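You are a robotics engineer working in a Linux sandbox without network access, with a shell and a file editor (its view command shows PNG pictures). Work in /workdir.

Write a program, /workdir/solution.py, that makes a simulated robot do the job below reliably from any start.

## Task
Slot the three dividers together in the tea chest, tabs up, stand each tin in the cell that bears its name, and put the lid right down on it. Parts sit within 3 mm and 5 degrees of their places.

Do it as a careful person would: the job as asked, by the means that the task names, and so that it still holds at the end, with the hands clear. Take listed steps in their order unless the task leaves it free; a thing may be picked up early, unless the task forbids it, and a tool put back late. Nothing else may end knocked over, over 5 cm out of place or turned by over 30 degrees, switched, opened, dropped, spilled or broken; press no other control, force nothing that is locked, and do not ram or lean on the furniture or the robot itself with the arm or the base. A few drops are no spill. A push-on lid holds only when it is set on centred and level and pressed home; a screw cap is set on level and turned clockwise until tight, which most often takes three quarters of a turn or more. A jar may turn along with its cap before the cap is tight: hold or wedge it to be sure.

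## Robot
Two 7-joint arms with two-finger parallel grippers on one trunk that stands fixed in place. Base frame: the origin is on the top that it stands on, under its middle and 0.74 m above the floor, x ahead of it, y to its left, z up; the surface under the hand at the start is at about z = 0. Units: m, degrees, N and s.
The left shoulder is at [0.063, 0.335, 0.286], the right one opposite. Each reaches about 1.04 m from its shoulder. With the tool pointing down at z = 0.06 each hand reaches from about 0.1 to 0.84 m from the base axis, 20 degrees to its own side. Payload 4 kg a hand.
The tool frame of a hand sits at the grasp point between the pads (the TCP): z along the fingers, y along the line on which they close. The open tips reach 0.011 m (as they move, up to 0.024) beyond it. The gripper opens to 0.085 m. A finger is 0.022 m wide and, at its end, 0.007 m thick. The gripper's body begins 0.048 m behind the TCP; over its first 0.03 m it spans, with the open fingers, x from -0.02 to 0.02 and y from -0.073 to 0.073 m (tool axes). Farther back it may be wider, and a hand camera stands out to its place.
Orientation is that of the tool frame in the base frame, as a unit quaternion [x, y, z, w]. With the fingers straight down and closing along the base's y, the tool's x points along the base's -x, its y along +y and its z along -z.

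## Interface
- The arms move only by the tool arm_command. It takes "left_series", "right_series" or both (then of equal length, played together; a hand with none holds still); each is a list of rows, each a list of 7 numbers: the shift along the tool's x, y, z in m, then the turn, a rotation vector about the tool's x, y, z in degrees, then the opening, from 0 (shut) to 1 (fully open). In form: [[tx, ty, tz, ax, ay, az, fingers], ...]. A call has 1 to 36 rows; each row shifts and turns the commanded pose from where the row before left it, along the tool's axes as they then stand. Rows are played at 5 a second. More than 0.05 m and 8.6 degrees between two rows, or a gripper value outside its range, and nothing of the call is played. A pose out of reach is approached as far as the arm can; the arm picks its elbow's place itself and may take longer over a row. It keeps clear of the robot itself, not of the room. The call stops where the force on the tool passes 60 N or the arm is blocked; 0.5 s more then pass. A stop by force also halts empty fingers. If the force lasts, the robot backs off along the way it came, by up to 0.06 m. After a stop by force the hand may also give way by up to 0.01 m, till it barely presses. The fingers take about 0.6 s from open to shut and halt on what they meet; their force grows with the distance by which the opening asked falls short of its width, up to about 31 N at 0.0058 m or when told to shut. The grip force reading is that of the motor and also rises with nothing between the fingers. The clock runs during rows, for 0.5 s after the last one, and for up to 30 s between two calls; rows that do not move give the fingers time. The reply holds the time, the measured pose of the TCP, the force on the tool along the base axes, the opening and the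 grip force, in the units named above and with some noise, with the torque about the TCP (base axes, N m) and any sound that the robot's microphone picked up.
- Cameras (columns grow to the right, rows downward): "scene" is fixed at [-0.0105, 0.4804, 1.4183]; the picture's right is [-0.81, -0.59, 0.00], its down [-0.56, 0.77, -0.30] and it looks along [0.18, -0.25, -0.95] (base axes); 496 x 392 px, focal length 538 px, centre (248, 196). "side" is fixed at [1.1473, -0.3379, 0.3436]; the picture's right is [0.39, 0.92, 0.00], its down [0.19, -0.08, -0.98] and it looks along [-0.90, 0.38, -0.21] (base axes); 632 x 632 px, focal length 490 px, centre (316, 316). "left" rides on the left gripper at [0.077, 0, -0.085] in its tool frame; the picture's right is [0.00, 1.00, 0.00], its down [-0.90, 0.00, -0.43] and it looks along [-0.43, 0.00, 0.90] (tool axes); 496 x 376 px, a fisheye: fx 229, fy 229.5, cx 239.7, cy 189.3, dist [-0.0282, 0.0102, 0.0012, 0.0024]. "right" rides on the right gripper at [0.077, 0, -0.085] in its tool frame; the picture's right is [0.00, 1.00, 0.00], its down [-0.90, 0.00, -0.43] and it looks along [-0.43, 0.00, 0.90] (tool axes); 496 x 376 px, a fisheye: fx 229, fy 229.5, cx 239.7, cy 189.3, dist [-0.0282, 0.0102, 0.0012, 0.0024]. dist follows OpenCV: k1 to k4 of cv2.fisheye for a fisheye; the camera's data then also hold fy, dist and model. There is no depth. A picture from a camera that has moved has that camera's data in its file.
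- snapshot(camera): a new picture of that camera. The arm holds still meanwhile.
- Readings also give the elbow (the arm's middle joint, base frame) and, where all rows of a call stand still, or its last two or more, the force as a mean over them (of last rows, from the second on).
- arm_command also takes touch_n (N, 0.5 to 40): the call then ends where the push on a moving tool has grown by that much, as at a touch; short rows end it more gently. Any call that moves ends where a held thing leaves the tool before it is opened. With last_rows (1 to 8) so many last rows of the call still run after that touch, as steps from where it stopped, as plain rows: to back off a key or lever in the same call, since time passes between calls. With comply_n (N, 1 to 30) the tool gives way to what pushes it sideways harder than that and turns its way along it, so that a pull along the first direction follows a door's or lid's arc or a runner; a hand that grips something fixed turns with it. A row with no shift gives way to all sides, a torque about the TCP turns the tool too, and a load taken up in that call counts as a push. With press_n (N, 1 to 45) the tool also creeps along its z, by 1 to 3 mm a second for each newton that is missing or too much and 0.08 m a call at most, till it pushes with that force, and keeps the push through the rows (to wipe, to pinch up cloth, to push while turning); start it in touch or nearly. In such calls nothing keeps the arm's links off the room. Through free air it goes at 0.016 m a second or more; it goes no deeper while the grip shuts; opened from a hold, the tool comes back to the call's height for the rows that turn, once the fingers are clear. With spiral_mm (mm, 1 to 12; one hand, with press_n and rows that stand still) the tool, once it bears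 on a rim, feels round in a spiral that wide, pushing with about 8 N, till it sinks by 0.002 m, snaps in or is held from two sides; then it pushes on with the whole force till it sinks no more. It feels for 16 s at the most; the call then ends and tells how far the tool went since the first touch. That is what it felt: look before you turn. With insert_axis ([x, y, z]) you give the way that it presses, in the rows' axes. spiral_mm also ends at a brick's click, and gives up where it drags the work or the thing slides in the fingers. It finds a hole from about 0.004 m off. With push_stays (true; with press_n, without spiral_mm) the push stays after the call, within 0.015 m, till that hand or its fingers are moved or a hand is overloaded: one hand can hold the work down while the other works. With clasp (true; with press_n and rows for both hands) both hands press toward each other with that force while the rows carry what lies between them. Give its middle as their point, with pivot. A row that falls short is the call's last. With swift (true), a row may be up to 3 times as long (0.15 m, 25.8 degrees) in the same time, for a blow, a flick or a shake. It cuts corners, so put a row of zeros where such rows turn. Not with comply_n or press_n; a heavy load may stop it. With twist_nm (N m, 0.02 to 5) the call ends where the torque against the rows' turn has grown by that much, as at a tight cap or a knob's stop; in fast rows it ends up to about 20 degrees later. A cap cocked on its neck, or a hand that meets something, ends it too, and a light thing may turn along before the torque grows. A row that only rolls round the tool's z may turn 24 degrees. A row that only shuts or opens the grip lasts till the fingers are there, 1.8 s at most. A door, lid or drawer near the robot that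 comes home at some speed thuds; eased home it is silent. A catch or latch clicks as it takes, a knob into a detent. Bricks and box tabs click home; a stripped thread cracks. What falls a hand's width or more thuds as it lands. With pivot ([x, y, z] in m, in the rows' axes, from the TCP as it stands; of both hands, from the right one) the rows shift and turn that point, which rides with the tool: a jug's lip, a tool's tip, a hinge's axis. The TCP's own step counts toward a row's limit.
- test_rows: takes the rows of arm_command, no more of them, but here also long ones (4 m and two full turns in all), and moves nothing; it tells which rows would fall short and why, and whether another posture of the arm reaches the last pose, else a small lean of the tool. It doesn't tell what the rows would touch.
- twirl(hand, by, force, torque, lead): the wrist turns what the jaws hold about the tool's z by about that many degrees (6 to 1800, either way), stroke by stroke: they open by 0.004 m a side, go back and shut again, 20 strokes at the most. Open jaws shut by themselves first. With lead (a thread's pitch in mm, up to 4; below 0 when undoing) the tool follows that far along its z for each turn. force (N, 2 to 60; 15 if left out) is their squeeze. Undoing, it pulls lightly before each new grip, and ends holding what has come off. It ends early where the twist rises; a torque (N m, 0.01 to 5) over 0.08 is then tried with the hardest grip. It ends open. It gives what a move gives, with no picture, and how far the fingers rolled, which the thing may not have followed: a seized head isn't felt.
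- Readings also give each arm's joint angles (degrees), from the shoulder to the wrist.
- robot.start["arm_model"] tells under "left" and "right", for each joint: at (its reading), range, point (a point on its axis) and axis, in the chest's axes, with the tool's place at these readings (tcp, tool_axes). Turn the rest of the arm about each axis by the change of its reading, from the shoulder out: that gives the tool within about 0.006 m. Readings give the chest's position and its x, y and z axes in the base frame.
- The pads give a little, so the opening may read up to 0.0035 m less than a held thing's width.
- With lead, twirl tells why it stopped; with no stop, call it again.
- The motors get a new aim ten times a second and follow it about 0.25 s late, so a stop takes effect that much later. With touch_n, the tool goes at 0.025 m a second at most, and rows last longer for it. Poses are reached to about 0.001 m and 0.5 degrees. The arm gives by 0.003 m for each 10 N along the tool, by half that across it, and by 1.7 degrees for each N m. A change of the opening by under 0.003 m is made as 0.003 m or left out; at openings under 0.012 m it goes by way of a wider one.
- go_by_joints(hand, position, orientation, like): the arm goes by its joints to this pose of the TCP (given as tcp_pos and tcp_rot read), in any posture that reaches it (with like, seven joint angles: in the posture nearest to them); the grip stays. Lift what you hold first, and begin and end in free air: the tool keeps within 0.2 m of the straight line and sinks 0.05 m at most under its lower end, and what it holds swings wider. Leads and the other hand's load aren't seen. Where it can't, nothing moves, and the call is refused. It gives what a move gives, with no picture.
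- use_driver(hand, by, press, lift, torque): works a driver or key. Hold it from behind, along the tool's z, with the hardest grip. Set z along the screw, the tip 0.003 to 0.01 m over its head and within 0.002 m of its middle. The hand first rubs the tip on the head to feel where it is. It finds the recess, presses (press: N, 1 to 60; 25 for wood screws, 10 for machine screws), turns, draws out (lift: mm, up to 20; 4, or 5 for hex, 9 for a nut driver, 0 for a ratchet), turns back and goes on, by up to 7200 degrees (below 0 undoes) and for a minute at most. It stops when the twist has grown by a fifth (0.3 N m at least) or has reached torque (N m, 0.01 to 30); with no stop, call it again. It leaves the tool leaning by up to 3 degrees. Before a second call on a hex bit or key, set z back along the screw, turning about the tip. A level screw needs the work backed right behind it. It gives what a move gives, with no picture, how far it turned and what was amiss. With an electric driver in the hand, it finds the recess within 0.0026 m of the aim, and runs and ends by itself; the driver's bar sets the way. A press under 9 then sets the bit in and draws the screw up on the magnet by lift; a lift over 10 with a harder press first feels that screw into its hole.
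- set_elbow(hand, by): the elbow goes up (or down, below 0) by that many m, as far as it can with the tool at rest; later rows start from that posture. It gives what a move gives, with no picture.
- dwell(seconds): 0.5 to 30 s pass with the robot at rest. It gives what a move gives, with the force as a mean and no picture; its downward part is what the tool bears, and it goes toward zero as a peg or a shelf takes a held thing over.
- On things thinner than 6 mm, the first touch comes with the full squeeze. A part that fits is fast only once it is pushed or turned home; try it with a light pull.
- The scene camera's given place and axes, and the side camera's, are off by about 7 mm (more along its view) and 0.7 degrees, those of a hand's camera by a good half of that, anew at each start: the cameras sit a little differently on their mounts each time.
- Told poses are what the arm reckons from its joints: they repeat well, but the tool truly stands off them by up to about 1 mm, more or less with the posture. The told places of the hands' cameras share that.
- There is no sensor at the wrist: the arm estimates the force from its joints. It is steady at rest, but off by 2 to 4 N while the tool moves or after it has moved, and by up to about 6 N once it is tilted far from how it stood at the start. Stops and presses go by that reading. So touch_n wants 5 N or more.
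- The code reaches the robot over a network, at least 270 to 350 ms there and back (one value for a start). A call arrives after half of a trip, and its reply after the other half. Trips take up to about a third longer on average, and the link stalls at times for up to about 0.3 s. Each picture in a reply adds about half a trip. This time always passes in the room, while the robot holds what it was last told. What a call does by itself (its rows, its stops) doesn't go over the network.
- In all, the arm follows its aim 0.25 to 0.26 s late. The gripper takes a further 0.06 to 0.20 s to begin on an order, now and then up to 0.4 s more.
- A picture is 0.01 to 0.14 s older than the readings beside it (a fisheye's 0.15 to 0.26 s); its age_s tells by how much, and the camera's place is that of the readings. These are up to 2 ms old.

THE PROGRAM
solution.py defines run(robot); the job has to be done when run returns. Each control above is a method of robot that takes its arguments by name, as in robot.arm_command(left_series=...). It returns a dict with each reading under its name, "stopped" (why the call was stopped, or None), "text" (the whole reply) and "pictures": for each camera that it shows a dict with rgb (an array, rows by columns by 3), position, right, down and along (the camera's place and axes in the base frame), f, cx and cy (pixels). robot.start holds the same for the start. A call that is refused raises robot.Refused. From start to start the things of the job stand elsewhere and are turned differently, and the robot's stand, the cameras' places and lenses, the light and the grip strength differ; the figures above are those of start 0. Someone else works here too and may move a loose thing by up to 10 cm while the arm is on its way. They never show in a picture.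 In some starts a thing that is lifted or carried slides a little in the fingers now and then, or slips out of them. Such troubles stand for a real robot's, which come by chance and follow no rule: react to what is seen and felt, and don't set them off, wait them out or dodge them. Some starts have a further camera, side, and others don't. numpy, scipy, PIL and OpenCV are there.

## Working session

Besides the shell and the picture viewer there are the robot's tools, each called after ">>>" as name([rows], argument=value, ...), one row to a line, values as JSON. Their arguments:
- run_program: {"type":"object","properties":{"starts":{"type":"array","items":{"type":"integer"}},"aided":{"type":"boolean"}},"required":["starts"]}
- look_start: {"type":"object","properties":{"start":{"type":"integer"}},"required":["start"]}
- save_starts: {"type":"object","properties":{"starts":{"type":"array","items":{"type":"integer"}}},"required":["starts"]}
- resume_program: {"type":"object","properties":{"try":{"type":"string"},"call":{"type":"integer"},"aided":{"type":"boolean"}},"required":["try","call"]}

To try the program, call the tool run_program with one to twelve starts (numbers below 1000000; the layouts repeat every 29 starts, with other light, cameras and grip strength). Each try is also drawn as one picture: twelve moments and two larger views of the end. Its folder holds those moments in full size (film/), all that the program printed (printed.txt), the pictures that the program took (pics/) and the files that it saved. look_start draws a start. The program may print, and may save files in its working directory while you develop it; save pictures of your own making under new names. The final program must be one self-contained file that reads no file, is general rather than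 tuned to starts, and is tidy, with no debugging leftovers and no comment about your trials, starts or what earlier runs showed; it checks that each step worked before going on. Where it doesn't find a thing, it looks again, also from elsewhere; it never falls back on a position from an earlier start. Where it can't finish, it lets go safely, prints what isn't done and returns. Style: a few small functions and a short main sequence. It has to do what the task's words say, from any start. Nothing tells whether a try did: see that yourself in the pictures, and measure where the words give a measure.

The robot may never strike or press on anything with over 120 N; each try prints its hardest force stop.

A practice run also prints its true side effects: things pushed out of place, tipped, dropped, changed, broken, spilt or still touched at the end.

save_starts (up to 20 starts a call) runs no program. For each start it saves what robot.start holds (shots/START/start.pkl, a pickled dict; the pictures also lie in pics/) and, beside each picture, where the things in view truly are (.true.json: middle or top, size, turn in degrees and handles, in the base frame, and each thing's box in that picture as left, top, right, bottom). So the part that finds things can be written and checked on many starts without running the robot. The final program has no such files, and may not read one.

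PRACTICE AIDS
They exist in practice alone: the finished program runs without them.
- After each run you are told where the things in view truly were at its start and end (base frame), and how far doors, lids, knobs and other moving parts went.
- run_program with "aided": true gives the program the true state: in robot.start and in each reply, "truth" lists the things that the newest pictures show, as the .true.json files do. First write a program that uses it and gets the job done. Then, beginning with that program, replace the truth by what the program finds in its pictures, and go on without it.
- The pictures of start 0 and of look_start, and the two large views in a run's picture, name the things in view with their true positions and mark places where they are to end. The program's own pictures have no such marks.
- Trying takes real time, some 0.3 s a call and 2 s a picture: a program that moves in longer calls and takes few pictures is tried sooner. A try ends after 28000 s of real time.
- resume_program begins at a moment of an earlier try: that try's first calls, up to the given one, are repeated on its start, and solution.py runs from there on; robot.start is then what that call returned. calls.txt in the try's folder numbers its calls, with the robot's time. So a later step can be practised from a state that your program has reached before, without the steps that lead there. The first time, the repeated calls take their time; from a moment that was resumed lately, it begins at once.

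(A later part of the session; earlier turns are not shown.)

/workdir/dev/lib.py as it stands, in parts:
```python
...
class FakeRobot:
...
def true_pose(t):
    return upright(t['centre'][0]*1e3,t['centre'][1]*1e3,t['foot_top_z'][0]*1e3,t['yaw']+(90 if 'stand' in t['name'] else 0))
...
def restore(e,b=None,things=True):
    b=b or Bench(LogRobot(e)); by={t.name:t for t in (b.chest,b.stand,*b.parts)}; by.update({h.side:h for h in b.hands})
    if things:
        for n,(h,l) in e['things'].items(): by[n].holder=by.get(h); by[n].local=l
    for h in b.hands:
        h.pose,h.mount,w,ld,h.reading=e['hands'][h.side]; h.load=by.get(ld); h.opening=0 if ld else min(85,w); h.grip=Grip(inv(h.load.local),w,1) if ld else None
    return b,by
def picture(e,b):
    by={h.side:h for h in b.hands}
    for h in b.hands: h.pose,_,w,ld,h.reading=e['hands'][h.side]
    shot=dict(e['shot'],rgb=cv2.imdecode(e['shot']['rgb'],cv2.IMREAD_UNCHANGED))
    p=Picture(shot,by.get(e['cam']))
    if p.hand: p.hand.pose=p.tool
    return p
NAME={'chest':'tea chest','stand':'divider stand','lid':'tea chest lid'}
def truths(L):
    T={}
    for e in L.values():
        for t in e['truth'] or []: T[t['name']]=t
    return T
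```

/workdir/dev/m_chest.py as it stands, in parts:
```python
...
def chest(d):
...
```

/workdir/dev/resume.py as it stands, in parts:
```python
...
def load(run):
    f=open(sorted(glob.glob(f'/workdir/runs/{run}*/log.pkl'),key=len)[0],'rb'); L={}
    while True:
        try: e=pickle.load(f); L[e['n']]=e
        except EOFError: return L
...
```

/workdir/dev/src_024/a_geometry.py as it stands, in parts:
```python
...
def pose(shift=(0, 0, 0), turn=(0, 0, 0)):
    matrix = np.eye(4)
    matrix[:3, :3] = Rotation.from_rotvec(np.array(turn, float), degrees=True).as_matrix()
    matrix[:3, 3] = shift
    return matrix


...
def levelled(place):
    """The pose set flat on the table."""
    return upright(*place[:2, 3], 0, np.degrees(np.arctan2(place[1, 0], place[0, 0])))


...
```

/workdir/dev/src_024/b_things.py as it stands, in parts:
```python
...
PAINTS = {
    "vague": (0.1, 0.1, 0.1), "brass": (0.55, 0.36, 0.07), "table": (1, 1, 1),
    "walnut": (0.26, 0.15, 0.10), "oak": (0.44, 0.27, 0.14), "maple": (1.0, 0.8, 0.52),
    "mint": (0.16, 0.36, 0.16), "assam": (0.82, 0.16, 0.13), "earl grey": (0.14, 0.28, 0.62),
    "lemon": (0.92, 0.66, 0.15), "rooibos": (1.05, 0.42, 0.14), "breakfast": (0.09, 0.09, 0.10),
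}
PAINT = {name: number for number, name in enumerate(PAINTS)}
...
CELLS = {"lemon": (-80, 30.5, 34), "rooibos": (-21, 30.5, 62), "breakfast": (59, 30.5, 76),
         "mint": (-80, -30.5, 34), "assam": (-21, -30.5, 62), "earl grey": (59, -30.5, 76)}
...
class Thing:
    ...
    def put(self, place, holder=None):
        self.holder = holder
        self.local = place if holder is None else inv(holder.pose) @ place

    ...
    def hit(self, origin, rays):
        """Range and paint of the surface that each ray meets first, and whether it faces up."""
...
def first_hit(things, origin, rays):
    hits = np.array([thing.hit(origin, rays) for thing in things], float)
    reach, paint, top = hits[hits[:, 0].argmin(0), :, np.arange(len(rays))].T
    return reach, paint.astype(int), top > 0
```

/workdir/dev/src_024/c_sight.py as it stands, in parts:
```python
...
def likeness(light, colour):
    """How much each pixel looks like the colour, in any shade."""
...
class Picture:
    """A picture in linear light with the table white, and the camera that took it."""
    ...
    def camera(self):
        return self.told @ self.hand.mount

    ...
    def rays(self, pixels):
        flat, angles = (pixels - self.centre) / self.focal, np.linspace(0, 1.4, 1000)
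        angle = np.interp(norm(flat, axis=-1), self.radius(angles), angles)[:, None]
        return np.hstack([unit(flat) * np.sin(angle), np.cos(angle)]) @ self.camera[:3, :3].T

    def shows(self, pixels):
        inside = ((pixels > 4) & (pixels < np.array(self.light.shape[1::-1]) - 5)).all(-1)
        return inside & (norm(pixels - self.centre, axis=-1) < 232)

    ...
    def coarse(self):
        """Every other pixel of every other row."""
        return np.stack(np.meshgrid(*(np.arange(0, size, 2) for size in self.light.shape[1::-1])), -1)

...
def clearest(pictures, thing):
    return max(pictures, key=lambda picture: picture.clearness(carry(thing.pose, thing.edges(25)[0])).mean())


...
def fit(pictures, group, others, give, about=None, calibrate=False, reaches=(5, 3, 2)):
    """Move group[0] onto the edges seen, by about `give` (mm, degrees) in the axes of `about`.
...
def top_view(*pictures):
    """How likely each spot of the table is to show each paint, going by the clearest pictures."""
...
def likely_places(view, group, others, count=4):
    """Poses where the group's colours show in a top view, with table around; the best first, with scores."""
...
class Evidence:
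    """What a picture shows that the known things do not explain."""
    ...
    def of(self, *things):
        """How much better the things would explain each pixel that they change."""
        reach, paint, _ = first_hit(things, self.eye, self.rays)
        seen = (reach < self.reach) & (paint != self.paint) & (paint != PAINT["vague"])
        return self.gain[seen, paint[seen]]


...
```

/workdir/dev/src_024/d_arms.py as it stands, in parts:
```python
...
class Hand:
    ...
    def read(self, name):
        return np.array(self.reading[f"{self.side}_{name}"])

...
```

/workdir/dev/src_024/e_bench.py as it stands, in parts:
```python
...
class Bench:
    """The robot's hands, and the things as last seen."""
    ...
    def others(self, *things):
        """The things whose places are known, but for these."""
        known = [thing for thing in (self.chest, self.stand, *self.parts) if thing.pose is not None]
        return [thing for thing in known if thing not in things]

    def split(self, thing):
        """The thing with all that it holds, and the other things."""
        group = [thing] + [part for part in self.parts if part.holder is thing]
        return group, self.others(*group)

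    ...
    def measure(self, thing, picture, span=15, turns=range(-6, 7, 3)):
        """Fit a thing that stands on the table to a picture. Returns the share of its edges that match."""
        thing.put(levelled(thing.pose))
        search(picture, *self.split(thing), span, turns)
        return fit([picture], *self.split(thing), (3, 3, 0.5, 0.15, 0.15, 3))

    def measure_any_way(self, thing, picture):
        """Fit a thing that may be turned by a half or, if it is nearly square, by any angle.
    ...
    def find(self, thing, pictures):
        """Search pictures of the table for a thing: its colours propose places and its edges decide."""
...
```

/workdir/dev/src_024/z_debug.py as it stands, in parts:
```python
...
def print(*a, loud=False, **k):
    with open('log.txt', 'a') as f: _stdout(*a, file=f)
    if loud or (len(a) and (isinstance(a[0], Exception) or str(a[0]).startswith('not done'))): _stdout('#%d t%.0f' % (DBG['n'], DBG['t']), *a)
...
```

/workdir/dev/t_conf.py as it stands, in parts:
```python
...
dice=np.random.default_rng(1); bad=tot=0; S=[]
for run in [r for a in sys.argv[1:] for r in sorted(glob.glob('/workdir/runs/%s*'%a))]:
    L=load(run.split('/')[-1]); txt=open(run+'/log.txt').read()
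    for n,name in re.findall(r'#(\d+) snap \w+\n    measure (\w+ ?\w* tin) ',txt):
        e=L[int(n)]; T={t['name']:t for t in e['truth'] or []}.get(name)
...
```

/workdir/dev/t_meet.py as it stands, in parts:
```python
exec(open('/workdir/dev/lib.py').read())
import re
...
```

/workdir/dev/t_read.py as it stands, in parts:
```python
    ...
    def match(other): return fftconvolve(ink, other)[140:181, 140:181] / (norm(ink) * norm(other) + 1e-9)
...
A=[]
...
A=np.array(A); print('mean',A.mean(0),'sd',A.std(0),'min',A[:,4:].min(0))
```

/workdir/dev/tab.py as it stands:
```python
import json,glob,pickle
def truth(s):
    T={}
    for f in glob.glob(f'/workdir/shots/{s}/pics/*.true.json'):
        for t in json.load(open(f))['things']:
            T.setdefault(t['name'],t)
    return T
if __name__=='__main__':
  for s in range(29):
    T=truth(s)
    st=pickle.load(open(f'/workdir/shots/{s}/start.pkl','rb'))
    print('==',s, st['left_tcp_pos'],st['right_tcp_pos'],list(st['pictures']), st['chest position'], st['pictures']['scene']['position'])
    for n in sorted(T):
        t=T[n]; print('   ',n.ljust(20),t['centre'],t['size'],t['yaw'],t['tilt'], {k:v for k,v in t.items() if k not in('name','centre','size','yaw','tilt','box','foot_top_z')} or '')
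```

View /workdir/pics/m.png

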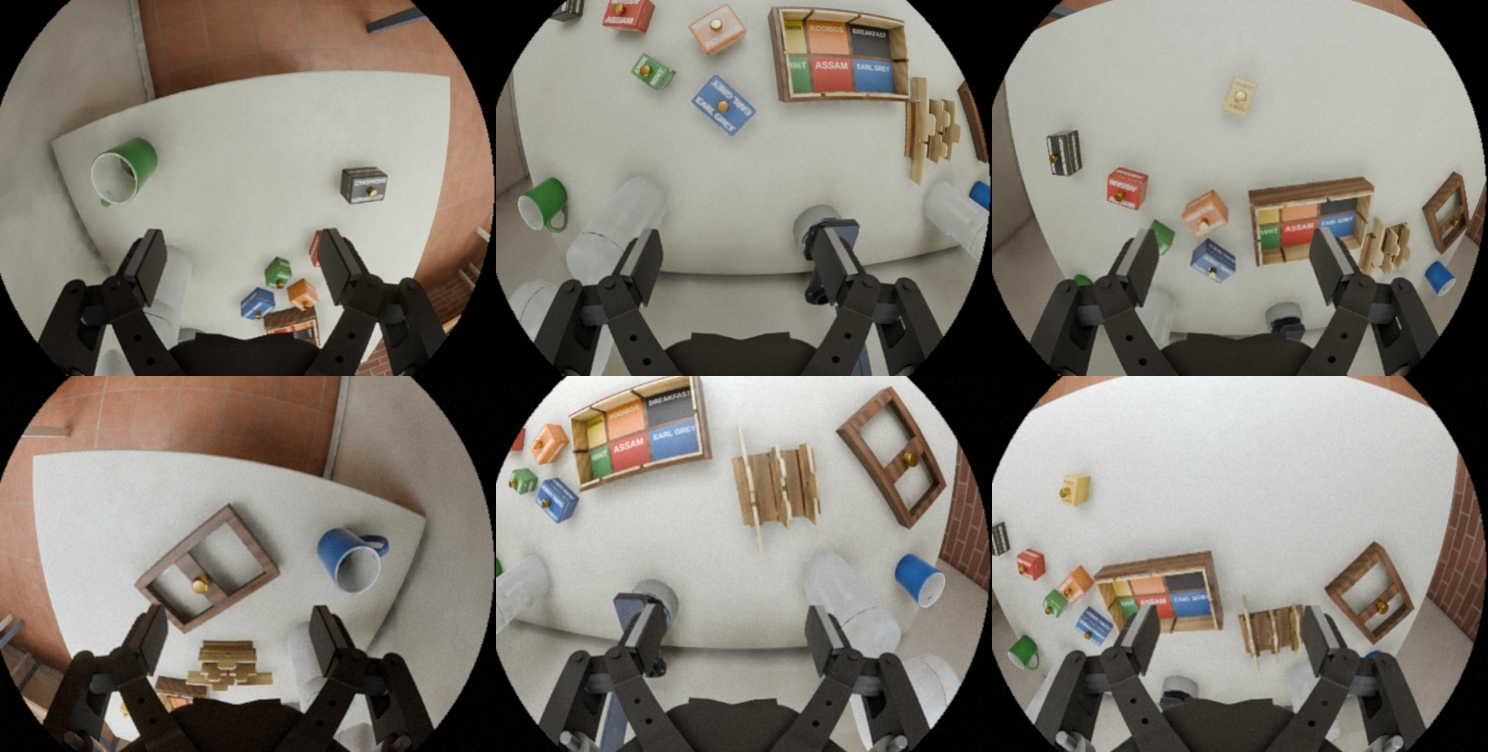

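```bash
cd /workdir; cat > dev/plain.py <<'E'
exec(open('/workdir/dev/lib.py').read())
import json,os
class Close(Exception): pass
def shots(run):
    out=[]
    for f in sorted(glob.glob(run+'/pics/*.png'),key=lambda f:int(os.path.basename(f).split('_')[0])):
        if '/000_' in f: continue
        s=json.load(open(f[:-4]+'.json')); s['rgb']=cv2.imread(f)[...,::-1]; s['file']=os.path.basename(f); s['side']=s['file'][:-4].split('_')[1]; out.append(s)
    return out
def plain(run):
    S=shots(run); b=Bench(FakeRobot(0)); by={h.side:h for h in b.hands}
    def pic(s):
        h=by[s['side']]; h.other.pose=h.other.rest; return Picture(s,h)
    pics=[pic(s) for s in S[:6]]
    b.find(b.chest,pics)
    for h,ss in zip(b.hands,(S[6:10],S[10:14])):
        P=[pic(s) for s in ss]; assert all(s['side']==h.side for s in ss)
        b.measure(b.chest,P[1],25); b.chest.put(levelled(b.chest.pose))
        fit(P,*b.split(b.chest),(10,10,0,0,0,3),calibrate=True,reaches=(14,9,5,3,2))
    return b,pics,S,pic
def la(s,spot): raise Close(spot)
Bench.look_at=la
E
cat > /tmp/a.py <<'E'
exec(open('/workdir/dev/plain.py').read())
b,pics,S,pic=plain('/workdir/runs/024_start120')
standing=[b.stand]+b.parts[3:]
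for t in sorted(standing, key=lambda thing: (PAINT["breakfast"] in thing.paint, -thing.high.max())):
    pl=likely_places(top_view(*pics),*b.split(t))
    print(t.name)
    for p,s in pl:
        t.put(p); sh=b.measure_any_way(t,clearest(pics,t)); 
        g=[Evidence(q,b.others(t)).of(t) for q in pics]
        print('    ',p[:2,3],'%.3f share %.2f'%(s,sh),t.pose[:2,3],np.array([x.mean() if len(x) else 0 for x in g]),[len(x) for x in g])
    try: b.find(t,pics)
    except Close as e: print('close',e)
    print('  ->',t.pose[:2,3])
E
export OMP_NUM_THREADS=1 OPENBLAS_NUM_THREADS=1; time python /tmp/a.py
```

```text
lid
     [ 288. -448.] 0.299 share 0.90 [ 298.24 -448.54] [0.   0.   2.33 1.34 2.28 2.59] [0, 0, 451, 1363, 1294, 783]
     [220. 668.] 0.248 share 0.26 [214.2  665.41] [ 0.68 -1.73  0.62  0.    0.   -1.28] [1633, 381, 492, 0, 0, 96]
     [272. 668.] 0.222 share 0.22 [279.61 665.  ] [ 0.3  -2.42  0.28  0.    0.   -2.09] [1552, 253, 580, 0, 0, 46]
     [ 220. -668.] 0.203 share 0.29 [ 214.58 -663.19] [0.   0.   1.27 1.04 0.03 1.36] [0, 0, 91, 1600, 419, 510]
  -> [ 298.24 -448.54]
stand
     [ 208. -232.] 0.315 share 0.75 [ 220.42 -226.87] [0.   1.48 1.51 1.28 2.03 2.22] [0, 227, 130, 192, 1005, 480]
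     [ 260. -220.] 0.155 share 0.49 [ 233.3  -224.36] [0.   1.22 0.81 0.99 1.43 1.82] [0, 220, 145, 193, 1025, 502]
     [ 232. -276.] 0.154 share 0.22 [ 217.73 -259.86] [0.   1.46 0.55 0.88 0.87 1.15] [0, 393, 142, 414, 1015, 225]
     [ 224. -184.] 0.152 share 0.19 [ 208.42 -215.23] [0.   1.33 0.97 1.93 1.53 1.16] [0, 399, 140, 361, 1024, 268]
  -> [ 220.42 -226.87]
lemon tin
     [524. 128.] 0.166 share 0.39 [533.4 129.1] [0.   0.   0.88 0.   0.   1.74] [0, 0, 236, 0, 0, 230]
     [268. 280.] 0.138 share 0.94 [279.94 279.98] [0.28 0.24 0.07 0.   0.08 0.56] [179, 260, 123, 0, 99, 135]
     [204. 192.] 0.074 share 0.77 [227.36 192.4 ] [ 0.04  0.16 -0.16  0.   -0.02  0.02] [141, 245, 204, 0, 191, 85]
     [ 32. 520.] 0.072 share 0.34 [ 39.29 531.24] [ 0.16 -0.12  0.    0.   -2.4   0.49] [225, 159, 0, 0, 15, 62]
  -> [279.94 279.98]
rooibos tin
     [ 692. -168.] 0.293 share 0.00 [ 682. -163.] [ 0.    0.   -2.73 -0.59  0.   -2.82] [0, 0, 116, 97, 0, 156]
     [332. 184.] 0.266 share 0.57 [324.38 179.72] [1.58 0.43 1.43 0.   1.73 1.71] [185, 456, 387, 0, 282, 203]
     [ 692. -244.] 0.251 share 0.00 [ 694.5 -244. ] [ 0.    0.    0.    0.01  0.   -2.79] [0, 0, 0, 144, 0, 134]
     [692. 172.] 0.213 share 0.00 [697. 167.] [ 0.34  0.   -2.73  0.    0.   -2.8 ] [101, 0, 29, 0, 0, 77]
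  -> [324.38 179.72]
mint tin
     [ 92. 568.] 0.597 share 0.37 [ 94.31 566.45] [2.25 1.96 0.   0.   0.   1.85] [262, 151, 0, 0, 0, 62]
     [252. 252.] 0.204 share 0.48 [272.75 270.63] [-0.27  0.98  0.95  0.    1.42  1.13] [54, 218, 152, 0, 124, 110]
     [ 60. 528.] 0.171 share 0.32 [ 60.31 532.78] [ 1.71  1.81  0.    0.   -2.12  1.89] [199, 150, 0, 0, 5, 60]
     [  0. 504.] 0.162 share 0.22 [ 19.91 512.8 ] [-0.04 -0.64  0.    0.   -2.3   0.99] [176, 151, 0, 0, 30, 47]
close [ 94.31 566.45   0.04]
  -> [ 94.31 566.45]
assam tin
     [384. 320.] 0.625 share 1.00 [383.75 322.63] [2.48 2.37 2.42 0.   0.   2.43] [59, 303, 367, 0, 0, 192]
     [388. 372.] 0.113 share 0.28 [394.45 357.28] [-1.96  0.29  0.07  0.    0.    0.84] [126, 268, 354, 0, 0, 178]
     [360. 276.] 0.109 share 0.34 [367.3  305.88] [-0.14  0.67  0.4   0.    0.    1.03] [112, 402, 367, 0, 0, 172]
     [ 692. -448.] 0.108 share 0.09 [ 700.01 -445.88] [ 0.    0.    0.   -0.32  0.   -2.78] [0, 0, 0, 190, 0, 76]
  -> [383.75 322.63]
earl grey tin
     [224. 180.] 0.818 share 0.99 [224.68 177.29] [2.51 2.58 2.04 0.   2.58 2.8 ] [221, 524, 348, 0, 343, 138]
     [  92. -532.] 0.683 share 0.43 [  80.51 -533.12] [0.   0.   1.55 1.96 1.57 0.  ] [0, 0, 106, 420, 281, 0]
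     [192. 140.] 0.271 share 0.39 [202.82 153.98] [1.73 0.2  0.47 0.   0.56 2.86] [176, 515, 332, 0, 366, 61]
     [256. 220.] 0.236 share 0.44 [245.85 200.51] [1.25 0.25 0.59 0.   1.14 0.65] [213, 520, 340, 0, 327, 174]
  -> [224.68 177.29]
breakfast tin
     [  44. -496.] 0.478 share 0.36 [  35.95 -513.06] [ 0.   -2.37  0.1   0.49 -0.47  0.  ] [0, 32, 42, 404, 261, 0]
     [452. 456.] 0.371 share 1.00 [456.   451.53] [-0.   -0.96  0.92  0.    0.    1.11] [399, 1, 364, 0, 0, 47]
     [ -24. -320.] 0.334 share 0.00 [ -46.5 -332.5] [ 0.   -0.06  0.    0.1  -0.65  0.  ] [0, 182, 0, 9, 22, 0]
     [  76. -536.] 0.250 share 0.46 [  80.26 -533.01] [ 0.    0.    0.1   0.62 -0.    0.  ] [0, 0, 106, 416, 278, 0]
  -> [456.   451.53]
real	1m47.288s
user	1m44.972s
sys	0m3.351s
```

```bash
cd /workdir; ls runs/*/log.pkl | wc -l; ls runs/*/log.pkl | sed 's/_start.*//' | uniq -c; cat dev/t_conf.py; cat > dev/collect.py <<'E'
"""Collect pixels of true tins in survey and confirm pictures."""
exec(open('/workdir/dev/lib.py').read())
import re,os
out=[]
for run in [r for a in sys.argv[2:] for r in sorted(glob.glob('/workdir/runs/%s*'%a))]:
    try:
        L=load(run.split('/')[-1]); A=[e for e in L.values() if e['cam']!='scene']; T=truths(dict(enumerate(A[:6]))); b,by=restore(A[0])
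        pics=[picture(e,b) for e in A[:6]]
        cal=next(e for e in A[6:] if all(abs(e['hands'][s][1]-np.eye(4)).sum()>0 for s in ('left','right')))
    except Exception as e: print(run,'skip',repr(e)); continue
    for h in b.hands: h.mount=cal['hands'][h.side][1]
    for t in (b.chest,b.stand,*b.parts[3:]): t.put(true_pose(T[NAME.get(t.name,t.name)]))
    def px(p,t):
        pixels=p.coarse.reshape(-1,2); eye=p.camera[:3,3]; rays=p.rays(pixels)
        r,paint,top=t.hit(eye,rays); m=np.isfinite(r)&p.shows(pixels)&(paint!=PAINT['brass'])
        if m.sum()==0: return np.zeros((0,3)),np.zeros(0,bool)
        m[m]=r[m]<first_hit(b.others(t)+p.fingers,eye,rays[m])[0]
        light=cv2.GaussianBlur(p.light,(3,3),0.7)[::2,::2].reshape(-1,3)
        return light[m],top[m]
    for t in b.parts[3:-1]:
        out.append((run[-12:],t.name,'survey',[px(p,t) for p in pics]))
    log=open(run+'/log.txt').read().split('\n')
    for i,l in enumerate(log):
        m=re.match(r'\s+measure_any_way (.* tin) ([\d.]+)',l)
        if m and float(m[2])>0.5:
            n=int(re.match(r'#(\d+) snap',log[i-1])[1]); e=L[n]; b,by=restore(e,b); p=picture(e,b); t=by[m[1]]
            tt=[x for x in e['truth'] or [] if x['name']==m[1]]
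            if not tt: continue
            t.put(true_pose(tt[0])); out.append((run[-12:],t.name,'close',[px(p,t)]))
    print(run[-12:],len(out),flush=True)
pickle.dump(out,open(sys.argv[1],'wb'))
E
export OMP_NUM_THREADS=1 OPENBLAS_NUM_THREADS=1; (python dev/collect.py /tmp/c1.pkl 014 015 016 017 018 > /tmp/c1.txt 2>&1 &  python dev/collect.py /tmp/c2.pkl 019 020 021 022 023 > /tmp/c2.txt 2>&1; wait); tail -n 40 /tmp/c1.txt /tmp/c2.txt | cut -c1-100
```

```text
97
      1 runs/006
      1 runs/008
     12 runs/009
      4 runs/010
      4 runs/011
      4 runs/012
      6 runs/013
      5 runs/014
      4 runs/015
      8 runs/016
      4 runs/017
      8 runs/018
     10 runs/019
      4 runs/020
     12 runs/021
      4 runs/022
      6 runs/023
exec(open('/workdir/dev/lib.py').read())
import re
dice=np.random.default_rng(1); bad=tot=0; S=[]
for run in [r for a in sys.argv[1:] for r in sorted(glob.glob('/workdir/runs/%s*'%a))]:
    L=load(run.split('/')[-1]); txt=open(run+'/log.txt').read()
    for n,name in re.findall(r'#(\d+) snap \w+\n    measure (\w+ ?\w* tin) ',txt):
        e=L[int(n)]; T={t['name']:t for t in e['truth'] or []}.get(name)
        if not T or T['tilt']>2: continue
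        b,by=restore(e); pic=picture(e,b); t=by[name]; P=true_pose(T)
        if pic.tool[2,3]>170 or norm(pic.tool[:2,3]-P[:2,3])>70: continue
        for k in range(2):
            t.put(P@upright(*dice.normal(0,6,2),0,dice.uniform(-90,90))); s=b.measure_any_way(t,pic); d=step(P,t.pose); a=(d[5]+90)%180-90; tot+=1; S.append(s)
            if norm(d[:2])>2.5 or abs(a)>2.5 or s<.55:
                t.put(P); s0=b.measure(t,pic,3,[0]); bad+=1; print(run[-10:],n,name,'%.2f'%s,d[:2].round(),round(a),'true %.2f'%s0)
print(bad,'of',tot,np.percentile(S,[0,5,25,50]))
==> /tmp/c1.txt <==
/014_start14 6
s/014_start4 12
s/014_start6 18
s/014_start7 24
s/014_start8 30
/015_start10 36
/015_start11 42
/015_start12 48
s/015_start9 54
/016_start58 60
/016_start59 66
/016_start60 72
/016_start61 78
/016_start62 84
/016_start63 90
/016_start64 96
/016_start65 102
/017_start66 108
/017_start67 114
/017_start68 120
/017_start69 126
/018_start70 132
/018_start71 138
/018_start72 144
/018_start73 150
/018_start74 156
/018_start75 162
/018_start76 168
/018_start77 174

==> /tmp/c2.txt <==
/019_start77 6
/019_start78 18
/019_start79 30
/019_start80 42
/019_start81 54
/019_start82 66
/019_start83 78
/019_start84 90
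/019_start85 102
/019_start86 114
/020_start77 126
/020_start87 138
/020_start88 150
/020_start89 162
021_start100 174
021_start101 186
/021_start90 198
/021_start91 210
/021_start92 222
/021_start93 234
/021_start94 245
/021_start95 257
/021_start96 269
/021_start97 281
/021_start98 292
/021_start99 304
022_start102 315
022_start103 327
022_start104 339
022_start105 351
023_start106 357
023_start107 363
023_start108 369
023_start109 375
023_start110 381
023_start111 387
```

```bash
cd /workdir; cat > /tmp/a.py <<'E'
exec(open('/workdir/dev/lib.py').read())
D=pickle.load(open('/tmp/c1.pkl','rb'))+pickle.load(open('/tmp/c2.pkl','rb'))
names=list(CELLS)
def hue(c): return np.degrees(np.arctan2(np.sqrt(3)*(c[...,1]-c[...,2]),2*c[...,0]-c[...,1]-c[...,2]))
def paints(light):
    alike = np.stack([likeness(light, colour) * (name != "vague") for name, colour in PAINTS.items()], -1)
    for name in CELLS: alike[:, PAINT[name]] += 0.4 * likeness(light, np.add(PAINTS[name], 0.22))
    alike[:, PAINT["brass"]] += likeness(light, (0.18, 0.09, 0.01)) + 0.5 * likeness(light, (1.0, 0.7, 0.25))
    return (alike / (alike[:, PAINT["table"]:].sum(1, keepdims=True) + 0.02)).clip(max=1)
for kind in 'survey','close':
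  print(kind)
  for n in names:
    R=[];G=[]
    for run,name,k,P in D:
        if k==kind and name==n+' tin':
            l=np.vstack([p[0] for p in P]); 
            if len(l)<20: continue
            c=np.median(l-l.mean(1,keepdims=True),0); R.append((hue(c),norm(c),np.median(l.mean(1))))
            G.append(np.log(paints(l)+0.05)[:,[PAINT[x] for x in names]].mean(0))
    R=np.array(R);G=np.array(G); i=names.index(n); M=G[:,i:i+1]-G
    print('%-10s'%n,len(R),'hue',np.percentile(R[:,0],[0,5,50,95,100]).round(),'chroma',np.percentile(R[:,1],[0,5,50,100]),'level',np.percentile(R[:,2],[0,50,100]),'model',hue(np.array(PAINTS[n])).round())
    print('           min margin',M.min(0),'median',np.median(M,0))
E
python /tmp/a.py
```

```text
survey
lemon      65 hue [36. 37. 39. 41. 41.] chroma [0.35 0.37 0.43 0.5 ] level [0.45 0.6  0.73] model 41.0
           min margin [0.   0.79 2.01 2.   1.92 2.01] median [0.   1.76 2.55 2.55 2.52 2.55]
rooibos    65 hue [15. 15. 16. 17. 18.] chroma [0.34 0.36 0.43 0.51] level [0.33 0.51 0.66] model 17.0
           min margin [1.59 0.   2.1  2.14 1.48 2.12] median [1.99 0.   2.41 2.41 1.98 2.41]
breakfast  65 hue [-157. -140.   22.   85.  157.] chroma [0.   0.   0.01 0.03] level [0.1  0.19 0.4 ] model -120.0
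           min margin [0.38 0.36 0.   0.37 0.32 0.48] median [1.62 1.62 0.   1.29 1.56 1.49]
mint       65 hue [101. 106. 115. 122. 124.] chroma [0.06 0.08 0.12 0.14] level [0.15 0.25 0.35] model 120.0
           min margin [1.59 1.83 1.97 0.   1.98 1.98] median [2.39 2.49 2.5  0.   2.56 2.53]
assam      65 hue [1. 2. 4. 5. 6.] chroma [0.28 0.3  0.36 0.44] level [0.26 0.4  0.62] model 2.0
           min margin [1.98 1.31 2.31 2.31 0.   2.3 ] median [2.41 1.93 2.61 2.61 0.   2.61]
earl grey  65 hue [-138. -138. -137. -136. -135.] chroma [0.19 0.21 0.26 0.33] level [0.29 0.47 0.65] model -136.0
           min margin [2.42 2.42 2.08 2.4  2.43 0.  ] median [2.74 2.75 2.67 2.77 2.79 0.  ]
close
lemon      26 hue [38. 38. 39. 41. 41.] chroma [0.37 0.37 0.41 0.49] level [0.46 0.59 0.75] model 41.0
           min margin [0.   1.06 2.08 2.08 2.02 2.08] median [0.   1.62 2.55 2.54 2.52 2.55]
rooibos    28 hue [14. 15. 16. 17. 17.] chroma [0.31 0.36 0.48 0.52] level [0.39 0.56 0.83] model 17.0
           min margin [0.98 0.   1.7  1.7  0.95 1.7 ] median [1.88 0.   2.4  2.4  1.84 2.4 ]
breakfast  29 hue [-142. -140. -128.    9.   32.] chroma [0.   0.   0.01 0.03] level [0.1  0.18 0.44] model -120.0
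           min margin [1.32 1.33 0.   0.96 1.32 0.9 ] median [1.86 1.86 0.   1.57 1.87 1.73]
mint       29 hue [111. 113. 120. 131. 133.] chroma [0.09 0.09 0.13 0.16] level [0.14 0.27 0.38] model 120.0
           min margin [1.97 2.16 2.21 0.   2.27 2.22] median [2.3  2.43 2.45 0.   2.49 2.45]
assam      30 hue [-1.  0.  3.  5.  5.] chroma [0.28 0.31 0.38 0.43] level [0.33 0.45 0.65] model 2.0
           min margin [1.78 1.23 2.09 2.1  0.   2.1 ] median [2.24 1.78 2.47 2.47 0.   2.46]
earl grey  29 hue [-138. -138. -137. -136. -136.] chroma [0.26 0.27 0.32 0.37] level [0.37 0.5  0.67] model -136.0
           min margin [2.48 2.5  2.38 2.55 2.57 0.  ] median [2.68 2.7  2.6  2.72 2.74 0.  ]
```

```bash
cd /workdir; cat > dev/cache.py <<'E'
"""Cache survey pictures with mounts and true poses."""
exec(open('/workdir/dev/plain.py').read())
os.makedirs('/tmp/sv',exist_ok=True)
for run in [r for a in sys.argv[1:] for r in sorted(glob.glob('/workdir/runs/%s*'%a))]:
    name=run.split('/')[-1]
    if os.path.exists(run+'/log.pkl'):
        L=load(name); A=[e for e in L.values() if e['cam']!='scene']; T=truths(dict(enumerate(A[:6])))
        cal=next(e for e in A[6:] if all(abs(e['hands'][s][1]-np.eye(4)).sum()>0 for s in ('left','right')))
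        sh=[dict(e['shot'],rgb=cv2.imdecode(e['shot']['rgb'],cv2.IMREAD_UNCHANGED),side=e['cam']) for e in A[:6]]
        mounts={s:cal['hands'][s][1] for s in('left','right')}
        b=Bench(FakeRobot(0)); true={t.name:true_pose(T[NAME.get(t.name,t.name)]) for t in (b.chest,b.stand,*b.parts[3:])}
    else:
        try: b,pics,S,pic=plain(run)
        except Exception as e: print(name,'skip',repr(e)); continue
        sh=S[:6]; mounts={h.side:h.mount for h in b.hands}; true={'chest':b.chest.pose}
    pickle.dump((sh,mounts,true),open('/tmp/sv/%s.pkl'%name,'wb')); print(name,end=' ',flush=True)
E
export OMP_NUM_THREADS=1 OPENBLAS_NUM_THREADS=1; (python dev/cache.py 014 015 016 017 018 019 020 021 022 023 > /tmp/c1.txt 2>&1 &  python dev/cache.py 024 > /tmp/c2.txt 2>&1; wait); cat /tmp/c1.txt /tmp/c2.txt; ls shots | head -50 | tr '\n' ' '; ls shots/0 shots/0/pics; head -c 900 shots/0/pics/000_scene.true.json
```

```text
014_start14 014_start4 014_start6 014_start7 014_start8 015_start10 015_start11 015_start12 015_start9 016_start58 016_start59 016_start60 016_start61 016_start62 016_start63 016_start64 016_start65 017_start66 017_start67 017_start68 017_start69 018_start70 018_start71 018_start72 018_start73 018_start74 018_start75 018_start76 018_start77 019_start77 019_start78 019_start79 019_start80 019_start81 019_start82 019_start83 019_start84 019_start85 019_start86 020_start77 020_start87 020_start88 020_start89 021_start100 021_start101 021_start90 021_start91 021_start92 021_start93 021_start94 021_start95 021_start96 021_start97 021_start98 021_start99 022_start102 022_start103 022_start104 022_start105 023_start106 023_start107 023_start108 023_start109 023_start110 023_start111 024_start112 024_start113 024_start114 024_start115 024_start116 024_start117 024_start118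 024_start119 024_start120 024_start121 024_start122 024_start123 0 1 10 11 12 13 14 15 16 17 18 19 2 20 21 22 23 24 25 26 27 28 3 4 5 6 7 8 9 shots/0:
pics
start.pkl

shots/0/pics:
000_left.json
000_left.png
000_left.true.json
000_right.json
000_right.png
000_right.true.json
000_scene.json
000_scene.png
000_scene.true.json
000_side.json
000_side.png
000_side.true.json
{"time_s": 0.0, "things": [{"name": "tea chest", "centre": [0.267, 0.061, 0.027], "size": [0.222, 0.139, 0.054], "yaw": 86.0, "tilt": 0, "foot_top_z": [0.0, 0.054], "box": [236, 135, 305, 217]}, {"name": "mint tin", "centre": [0.07, 0.437, 0.031], "size": [0.034, 0.05, 0.062], "yaw": -166.0, "tilt": 0, "foot_top_z": [0.0, 0.062], "box": [222, 327, 242, 352]}, {"name": "assam tin", "centre": [0.364, 0.367, 0.031], "size": [0.062, 0.05, 0.062], "yaw": 121.0, "tilt": 0, "foot_top_z": [0.0, 0.062], "box": [147, 234, 171, 262]}, {"name": "earl grey tin", "centre": [0.124, 0.124, 0.031], "size": [0.076, 0.05, 0.062], "yaw": -140.0, "tilt": 0, "foot_top_z": [0.0, 0.062], "box": [272, 218, 303, 241]}, {"name": "lemon tin", "centre": [0.447, 0.256, 0.031], "size": [0.034, 0.05, 0.062], "yaw": -176.0, "tilt": 0, "foot_top_z": [0.0, 0.062], "box": [151, 185, 173, 210]}, {"name": "rooibos tin", "cen
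```

>>> save_starts(starts=[112,113,114,115,116,117,118,119,120,121,122,123])

```text
shots/112: start.pkl, pics/000_scene.true.json, pics/000_right.true.json, pics/000_left.true.json, pics/000_side.true.json
shots/113: start.pkl, pics/000_scene.true.json, pics/000_right.true.json, pics/000_left.true.json, pics/000_side.true.json
shots/114: start.pkl, pics/000_scene.true.json, pics/000_right.true.json, pics/000_left.true.json, pics/000_side.true.json
shots/115: start.pkl, pics/000_scene.true.json, pics/000_right.true.json, pics/000_left.true.json, pics/000_side.true.json
shots/116: start.pkl, pics/000_scene.true.json, pics/000_right.true.json, pics/000_left.true.json, pics/000_side.true.json
shots/117: start.pkl, pics/000_scene.true.json, pics/000_right.true.json, pics/000_left.true.json, pics/000_side.true.json
shots/118: start.pkl, pics/000_scene.true.json, pics/000_right.true.json, pics/000_left.true.json, pics/000_side.true.json
shots/119: start.pkl, pics/000_scene.true.json, pics/000_right.true.json, pics/000_left.true.json, pics/000_side.true.json
shots/120: start.pkl, pics/000_scene.true.json, pics/000_right.true.json, pics/000_left.true.json, pics/000_side.true.json
shots/121: start.pkl, pics/000_scene.true.json, pics/000_right.true.json, pics/000_left.true.json, pics/000_side.true.json
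shots/122: start.pkl, pics/000_scene.true.json, pics/000_right.true.json, pics/000_left.true.json, pics/000_side.true.json
shots/123: start.pkl, pics/000_scene.true.json, pics/000_right.true.json, pics/000_left.true.json, pics/000_side.true.json
```

```bash
cd /workdir; cat > dev/sv.py <<'E'
exec(open('/workdir/dev/plain.py').read())
def cached(f):
    sh,mounts,true=pickle.load(open(f,'rb')); b=Bench(FakeRobot(0)); by={h.side:h for h in b.hands}
    for h in b.hands: h.mount=mounts[h.side]; h.pose=h.rest
    pics=[Picture(s,by[s['side']]) for s in sh]
    if len(true)==1:
        n=f.split('start')[1][:-4]; T={}
        for g in glob.glob(f'/workdir/shots/{n}/pics/*.true.json'): T.update({t['name']:t for t in json.load(open(g))['things']})
        true.update({t.name:true_pose(T[NAME.get(t.name,t.name)]) for t in (b.stand,*b.parts[3:])})
    return b,pics,true
def files(): 
    F=sorted(glob.glob('/tmp/sv/*.pkl')); k,n=map(int,os.environ.get('PART','0/1').split('/')); return F[k::n]
E
cat > dev/t_rank.py <<'E'
exec(open('/workdir/dev/sv.py').read())
for f in files():
    b,pics,true=cached(f); out=[]
    for t in (b.chest,*sorted([b.stand]+b.parts[3:], key=lambda thing: (PAINT["breakfast"] in thing.paint, -thing.high.max()))):
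        P=true[t.name]; pl=likely_places(top_view(*pics),*b.split(t),count=6); t.put(P)
        d=[norm(p[:2,3]-P[:2,3]) for p,s in pl]; k=next((i for i,x in enumerate(d) if x<28),None)
        false=max(s for (p,s),x in zip(pl,d) if x>45)
        out.append('%s:%s/%.2f/%.2f'%(t.name[:5].strip(),k,pl[k][1] if k is not None else 0,false))
    print(f[8:-4],*out,flush=True)
E
cat > dev/rank_sum.py <<'E'
import sys,numpy as np,collections
R=collections.defaultdict(list)
for f in sys.argv[1:]:
  for l in open(f):
    w=l.split()
    for x in w[1:]:
        n,v=x.split(':'); k,s,fa=v.split('/'); R[n].append((9 if k=='None' else int(k),float(s),float(fa),w[0]))
for n,r in R.items():
    a=np.array([x[:3] for x in r]); q=a[:,1]/a[:,2].clip(.01)
    print('%-6s'%n,len(r),'ranks',np.bincount(a[:,0].astype(int)),'true',np.percentile(a[:,1],[0,5,50]).round(2),'false',np.percentile(a[:,2],[50,95,100]).round(2),'ratio',np.percentile(q,[0,5,50]).round(2),[r[i][3] for i in np.argsort(q)[:3]])
E
cat > dev/two.sh <<'E'
#!/bin/sh
export OMP_NUM_THREADS=1 OPENBLAS_NUM_THREADS=1
PART=0/2 python "$@" > /tmp/p0.txt 2>&1 &
PART=1/2 python "$@" > /tmp/p1.txt 2>&1
wait
E
time sh dev/two.sh dev/t_rank.py; python dev/rank_sum.py /tmp/p0.txt /tmp/p1.txt; tail -3 /tmp/p0.txt
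```

```text
chest  77 ranks [77] true [0.4  0.44 0.49] false [0.16 0.18 0.19] ratio [2.5  2.61 3.  ] ['014_start6', '024_start123', '024_start118']
lid    77 ranks [77] true [0.26 0.31 0.48] false [0.29 0.36 0.4 ] ratio [1.11 1.24 1.61] ['024_start114', '019_start86', '024_start115']
stand  77 ranks [76  0  0  0  0  0  0  0  0  1] true [0.   0.21 0.28] false [0.15 0.18 0.18] ratio [0.   1.48 1.8 ] ['018_start74', '024_start113', '019_start84']
lemon  77 ranks [77] true [0.17 0.32 0.67] false [0.09 0.13 0.16] ratio [1.31 2.91 6.67] ['024_start120', '014_start4', '014_start6']
rooib  77 ranks [77] true [0.27 0.41 0.59] false [0.2  0.31 0.33] ratio [1.17 1.61 2.78] ['024_start120', '016_start60', '014_start4']
mint   77 ranks [60 17] true [0.52 0.6  0.66] false [0.53 0.74 0.79] ratio [0.79 0.85 1.25] ['014_start6', '021_start92', '021_start91']
assam  77 ranks [77] true [0.45 0.56 0.68] false [0.16 0.2  0.27] ratio [1.85 3.4  4.31] ['016_start60', '024_start116', '024_start112']
earl   77 ranks [77] true [0.71 0.76 0.84] false [0.51 0.71 0.73] ratio [1.05 1.1  1.63] ['021_start99', '021_start100', '018_start71']
break  77 ranks [61 15  1] true [0.23 0.36 0.54] false [0.37 0.57 0.6 ] ratio [0.55 0.83 1.59] ['014_start6', '021_start92', '024_start120']
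024_start119 chest:0/0.52/0.15 lid:0/0.58/0.31 stand:0/0.29/0.15 lemon:0/0.45/0.11 rooib:0/0.54/0.16 mint:0/0.69/0.57 assam:0/0.71/0.12 earl:0/0.81/0.30 break:0/0.62/0.19
024_start121 chest:0/0.51/0.18 lid:0/0.56/0.28 stand:0/0.26/0.15 lemon:0/0.79/0.08 rooib:0/0.58/0.18 mint:0/0.66/0.53 assam:0/0.69/0.18 earl:0/0.83/0.64 break:1/0.55/0.59
024_start123 chest:0/0.40/0.16 lid:0/0.47/0.27 stand:0/0.32/0.15 lemon:0/0.80/0.12 rooib:0/0.50/0.31 mint:0/0.66/0.46 assam:0/0.60/0.14 earl:0/0.87/0.30 break:0/0.68/0.24
real	2m59.063s
user	5m45.169s
sys	0m5.731s
```

```bash
cd /workdir; cat > /tmp/a.py <<'E'
exec(open('/workdir/dev/sv.py').read())
def hue(c): return np.degrees(np.arctan2(np.sqrt(3)*(c[...,1]-c[...,2]),2*c[...,0]-c[...,1]-c[...,2]))
for r in '024_start120','014_start4','014_start6','016_start60':
  b,pics,true=cached(f'/tmp/sv/{r}.pkl'); print(r)
  for t in b.parts[3:-1]:
    t.put(true[t.name]); p=clearest(pics,t)
    pixels=p.coarse.reshape(-1,2); eye=p.camera[:3,3]; rays=p.rays(pixels)
    reach,paint,top=t.hit(eye,rays); m=np.isfinite(reach)&p.shows(pixels)&(paint!=PAINT['brass'])&top
    l=cv2.GaussianBlur(p.light,(3,3),0.7)[::2,::2].reshape(-1,3)[m]; c=np.median(l-l.mean(1,keepdims=True),0)
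    a=p.paints[m].mean(0)
    print('  %-14s'%t.name,m.sum(),np.median(l,0),'hue %.0f chroma %.2f'%(hue(c),norm(c)),{k:round(float(v),2) for k,v in zip(PAINTS,a) if v>.05})
E
python /tmp/a.py
```

```text
024_start120
  lemon tin      194 [0.97 0.85 0.62] hue 40 chroma 0.25 {'brass': 0.08, 'maple': 0.68, 'lemon': 0.16, 'rooibos': 0.09}
  rooibos tin    346 [1.21 0.95 0.88] hue 11 chroma 0.24 {'table': 0.21, 'maple': 0.39, 'assam': 0.07, 'lemon': 0.07, 'rooibos': 0.19}
  breakfast tin  195 [0.56 0.56 0.58] hue -136 chroma 0.02 {'table': 0.46, 'maple': 0.06, 'mint': 0.06, 'earl grey': 0.05, 'breakfast': 0.24}
  mint tin       146 [0.43 0.65 0.43] hue 121 chroma 0.17 {'table': 0.11, 'mint': 0.76}
  assam tin      177 [0.82 0.3  0.25] hue 4 chroma 0.43 {'maple': 0.1, 'assam': 0.72, 'rooibos': 0.1}
  earl grey tin  478 [0.36 0.52 0.93] hue -138 chroma 0.36 {'earl grey': 0.87}
014_start4
  lemon tin      198 [0.97 0.79 0.51] hue 38 chroma 0.33 {'brass': 0.14, 'maple': 0.58, 'lemon': 0.24, 'rooibos': 0.11}
  rooibos tin    338 [1.22 0.86 0.76] hue 13 chroma 0.33 {'table': 0.09, 'maple': 0.37, 'assam': 0.1, 'lemon': 0.07, 'rooibos': 0.3}
  breakfast tin  197 [0.54 0.54 0.55] hue -119 chroma 0.02 {'table': 0.46, 'maple': 0.06, 'mint': 0.06, 'breakfast': 0.24}
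  mint tin       147 [0.4  0.63 0.39] hue 119 chroma 0.19 {'table': 0.11, 'mint': 0.77}
  assam tin      180 [0.88 0.26 0.22] hue 4 chroma 0.48 {'maple': 0.09, 'assam': 0.74, 'rooibos': 0.09}
  earl grey tin  480 [0.35 0.5  0.93] hue -137 chroma 0.36 {'earl grey': 0.87}
014_start6
  lemon tin      180 [1.11 0.96 0.7 ] hue 39 chroma 0.30 {'brass': 0.09, 'maple': 0.67, 'lemon': 0.18, 'rooibos': 0.09}
  rooibos tin    260 [1.15 0.64 0.45] hue 17 chroma 0.48 {'oak': 0.06, 'maple': 0.26, 'assam': 0.05, 'lemon': 0.06, 'rooibos': 0.52}
  breakfast tin  221 [0.78 0.79 0.83] hue -133 chroma 0.03 {'table': 0.65, 'maple': 0.08, 'breakfast': 0.08}
  mint tin       91 [0.5  0.67 0.48] hue 115 chroma 0.16 {'table': 0.13, 'maple': 0.05, 'mint': 0.7}
  assam tin      362 [0.95 0.41 0.36] hue 5 chroma 0.40 {'maple': 0.11, 'assam': 0.64, 'rooibos': 0.11}
  earl grey tin  378 [0.46 0.59 0.93] hue -137 chroma 0.31 {'table': 0.07, 'earl grey': 0.82}
016_start60
  lemon tin      105 [1.02 0.93 0.58] hue 48 chroma 0.31 {'brass': 0.13, 'maple': 0.6, 'lemon': 0.26, 'rooibos': 0.08}
  rooibos tin    345 [1.02 0.64 0.42] hue 22 chroma 0.41 {'brass': 0.06, 'table': 0.08, 'oak': 0.09, 'maple': 0.28, 'lemon': 0.08, 'rooibos': 0.42}
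  breakfast tin  311 [0.27 0.25 0.26] hue -18 chroma 0.01 {'table': 0.22, 'walnut': 0.09, 'breakfast': 0.43}
  mint tin       93 [0.38 0.59 0.37] hue 117 chroma 0.15 {'table': 0.09, 'mint': 0.77}
  assam tin      229 [0.97 0.38 0.3 ] hue 6 chroma 0.46 {'maple': 0.13, 'assam': 0.63, 'rooibos': 0.13}
  earl grey tin  231 [0.34 0.45 0.74] hue -135 chroma 0.29 {'earl grey': 0.85}
```

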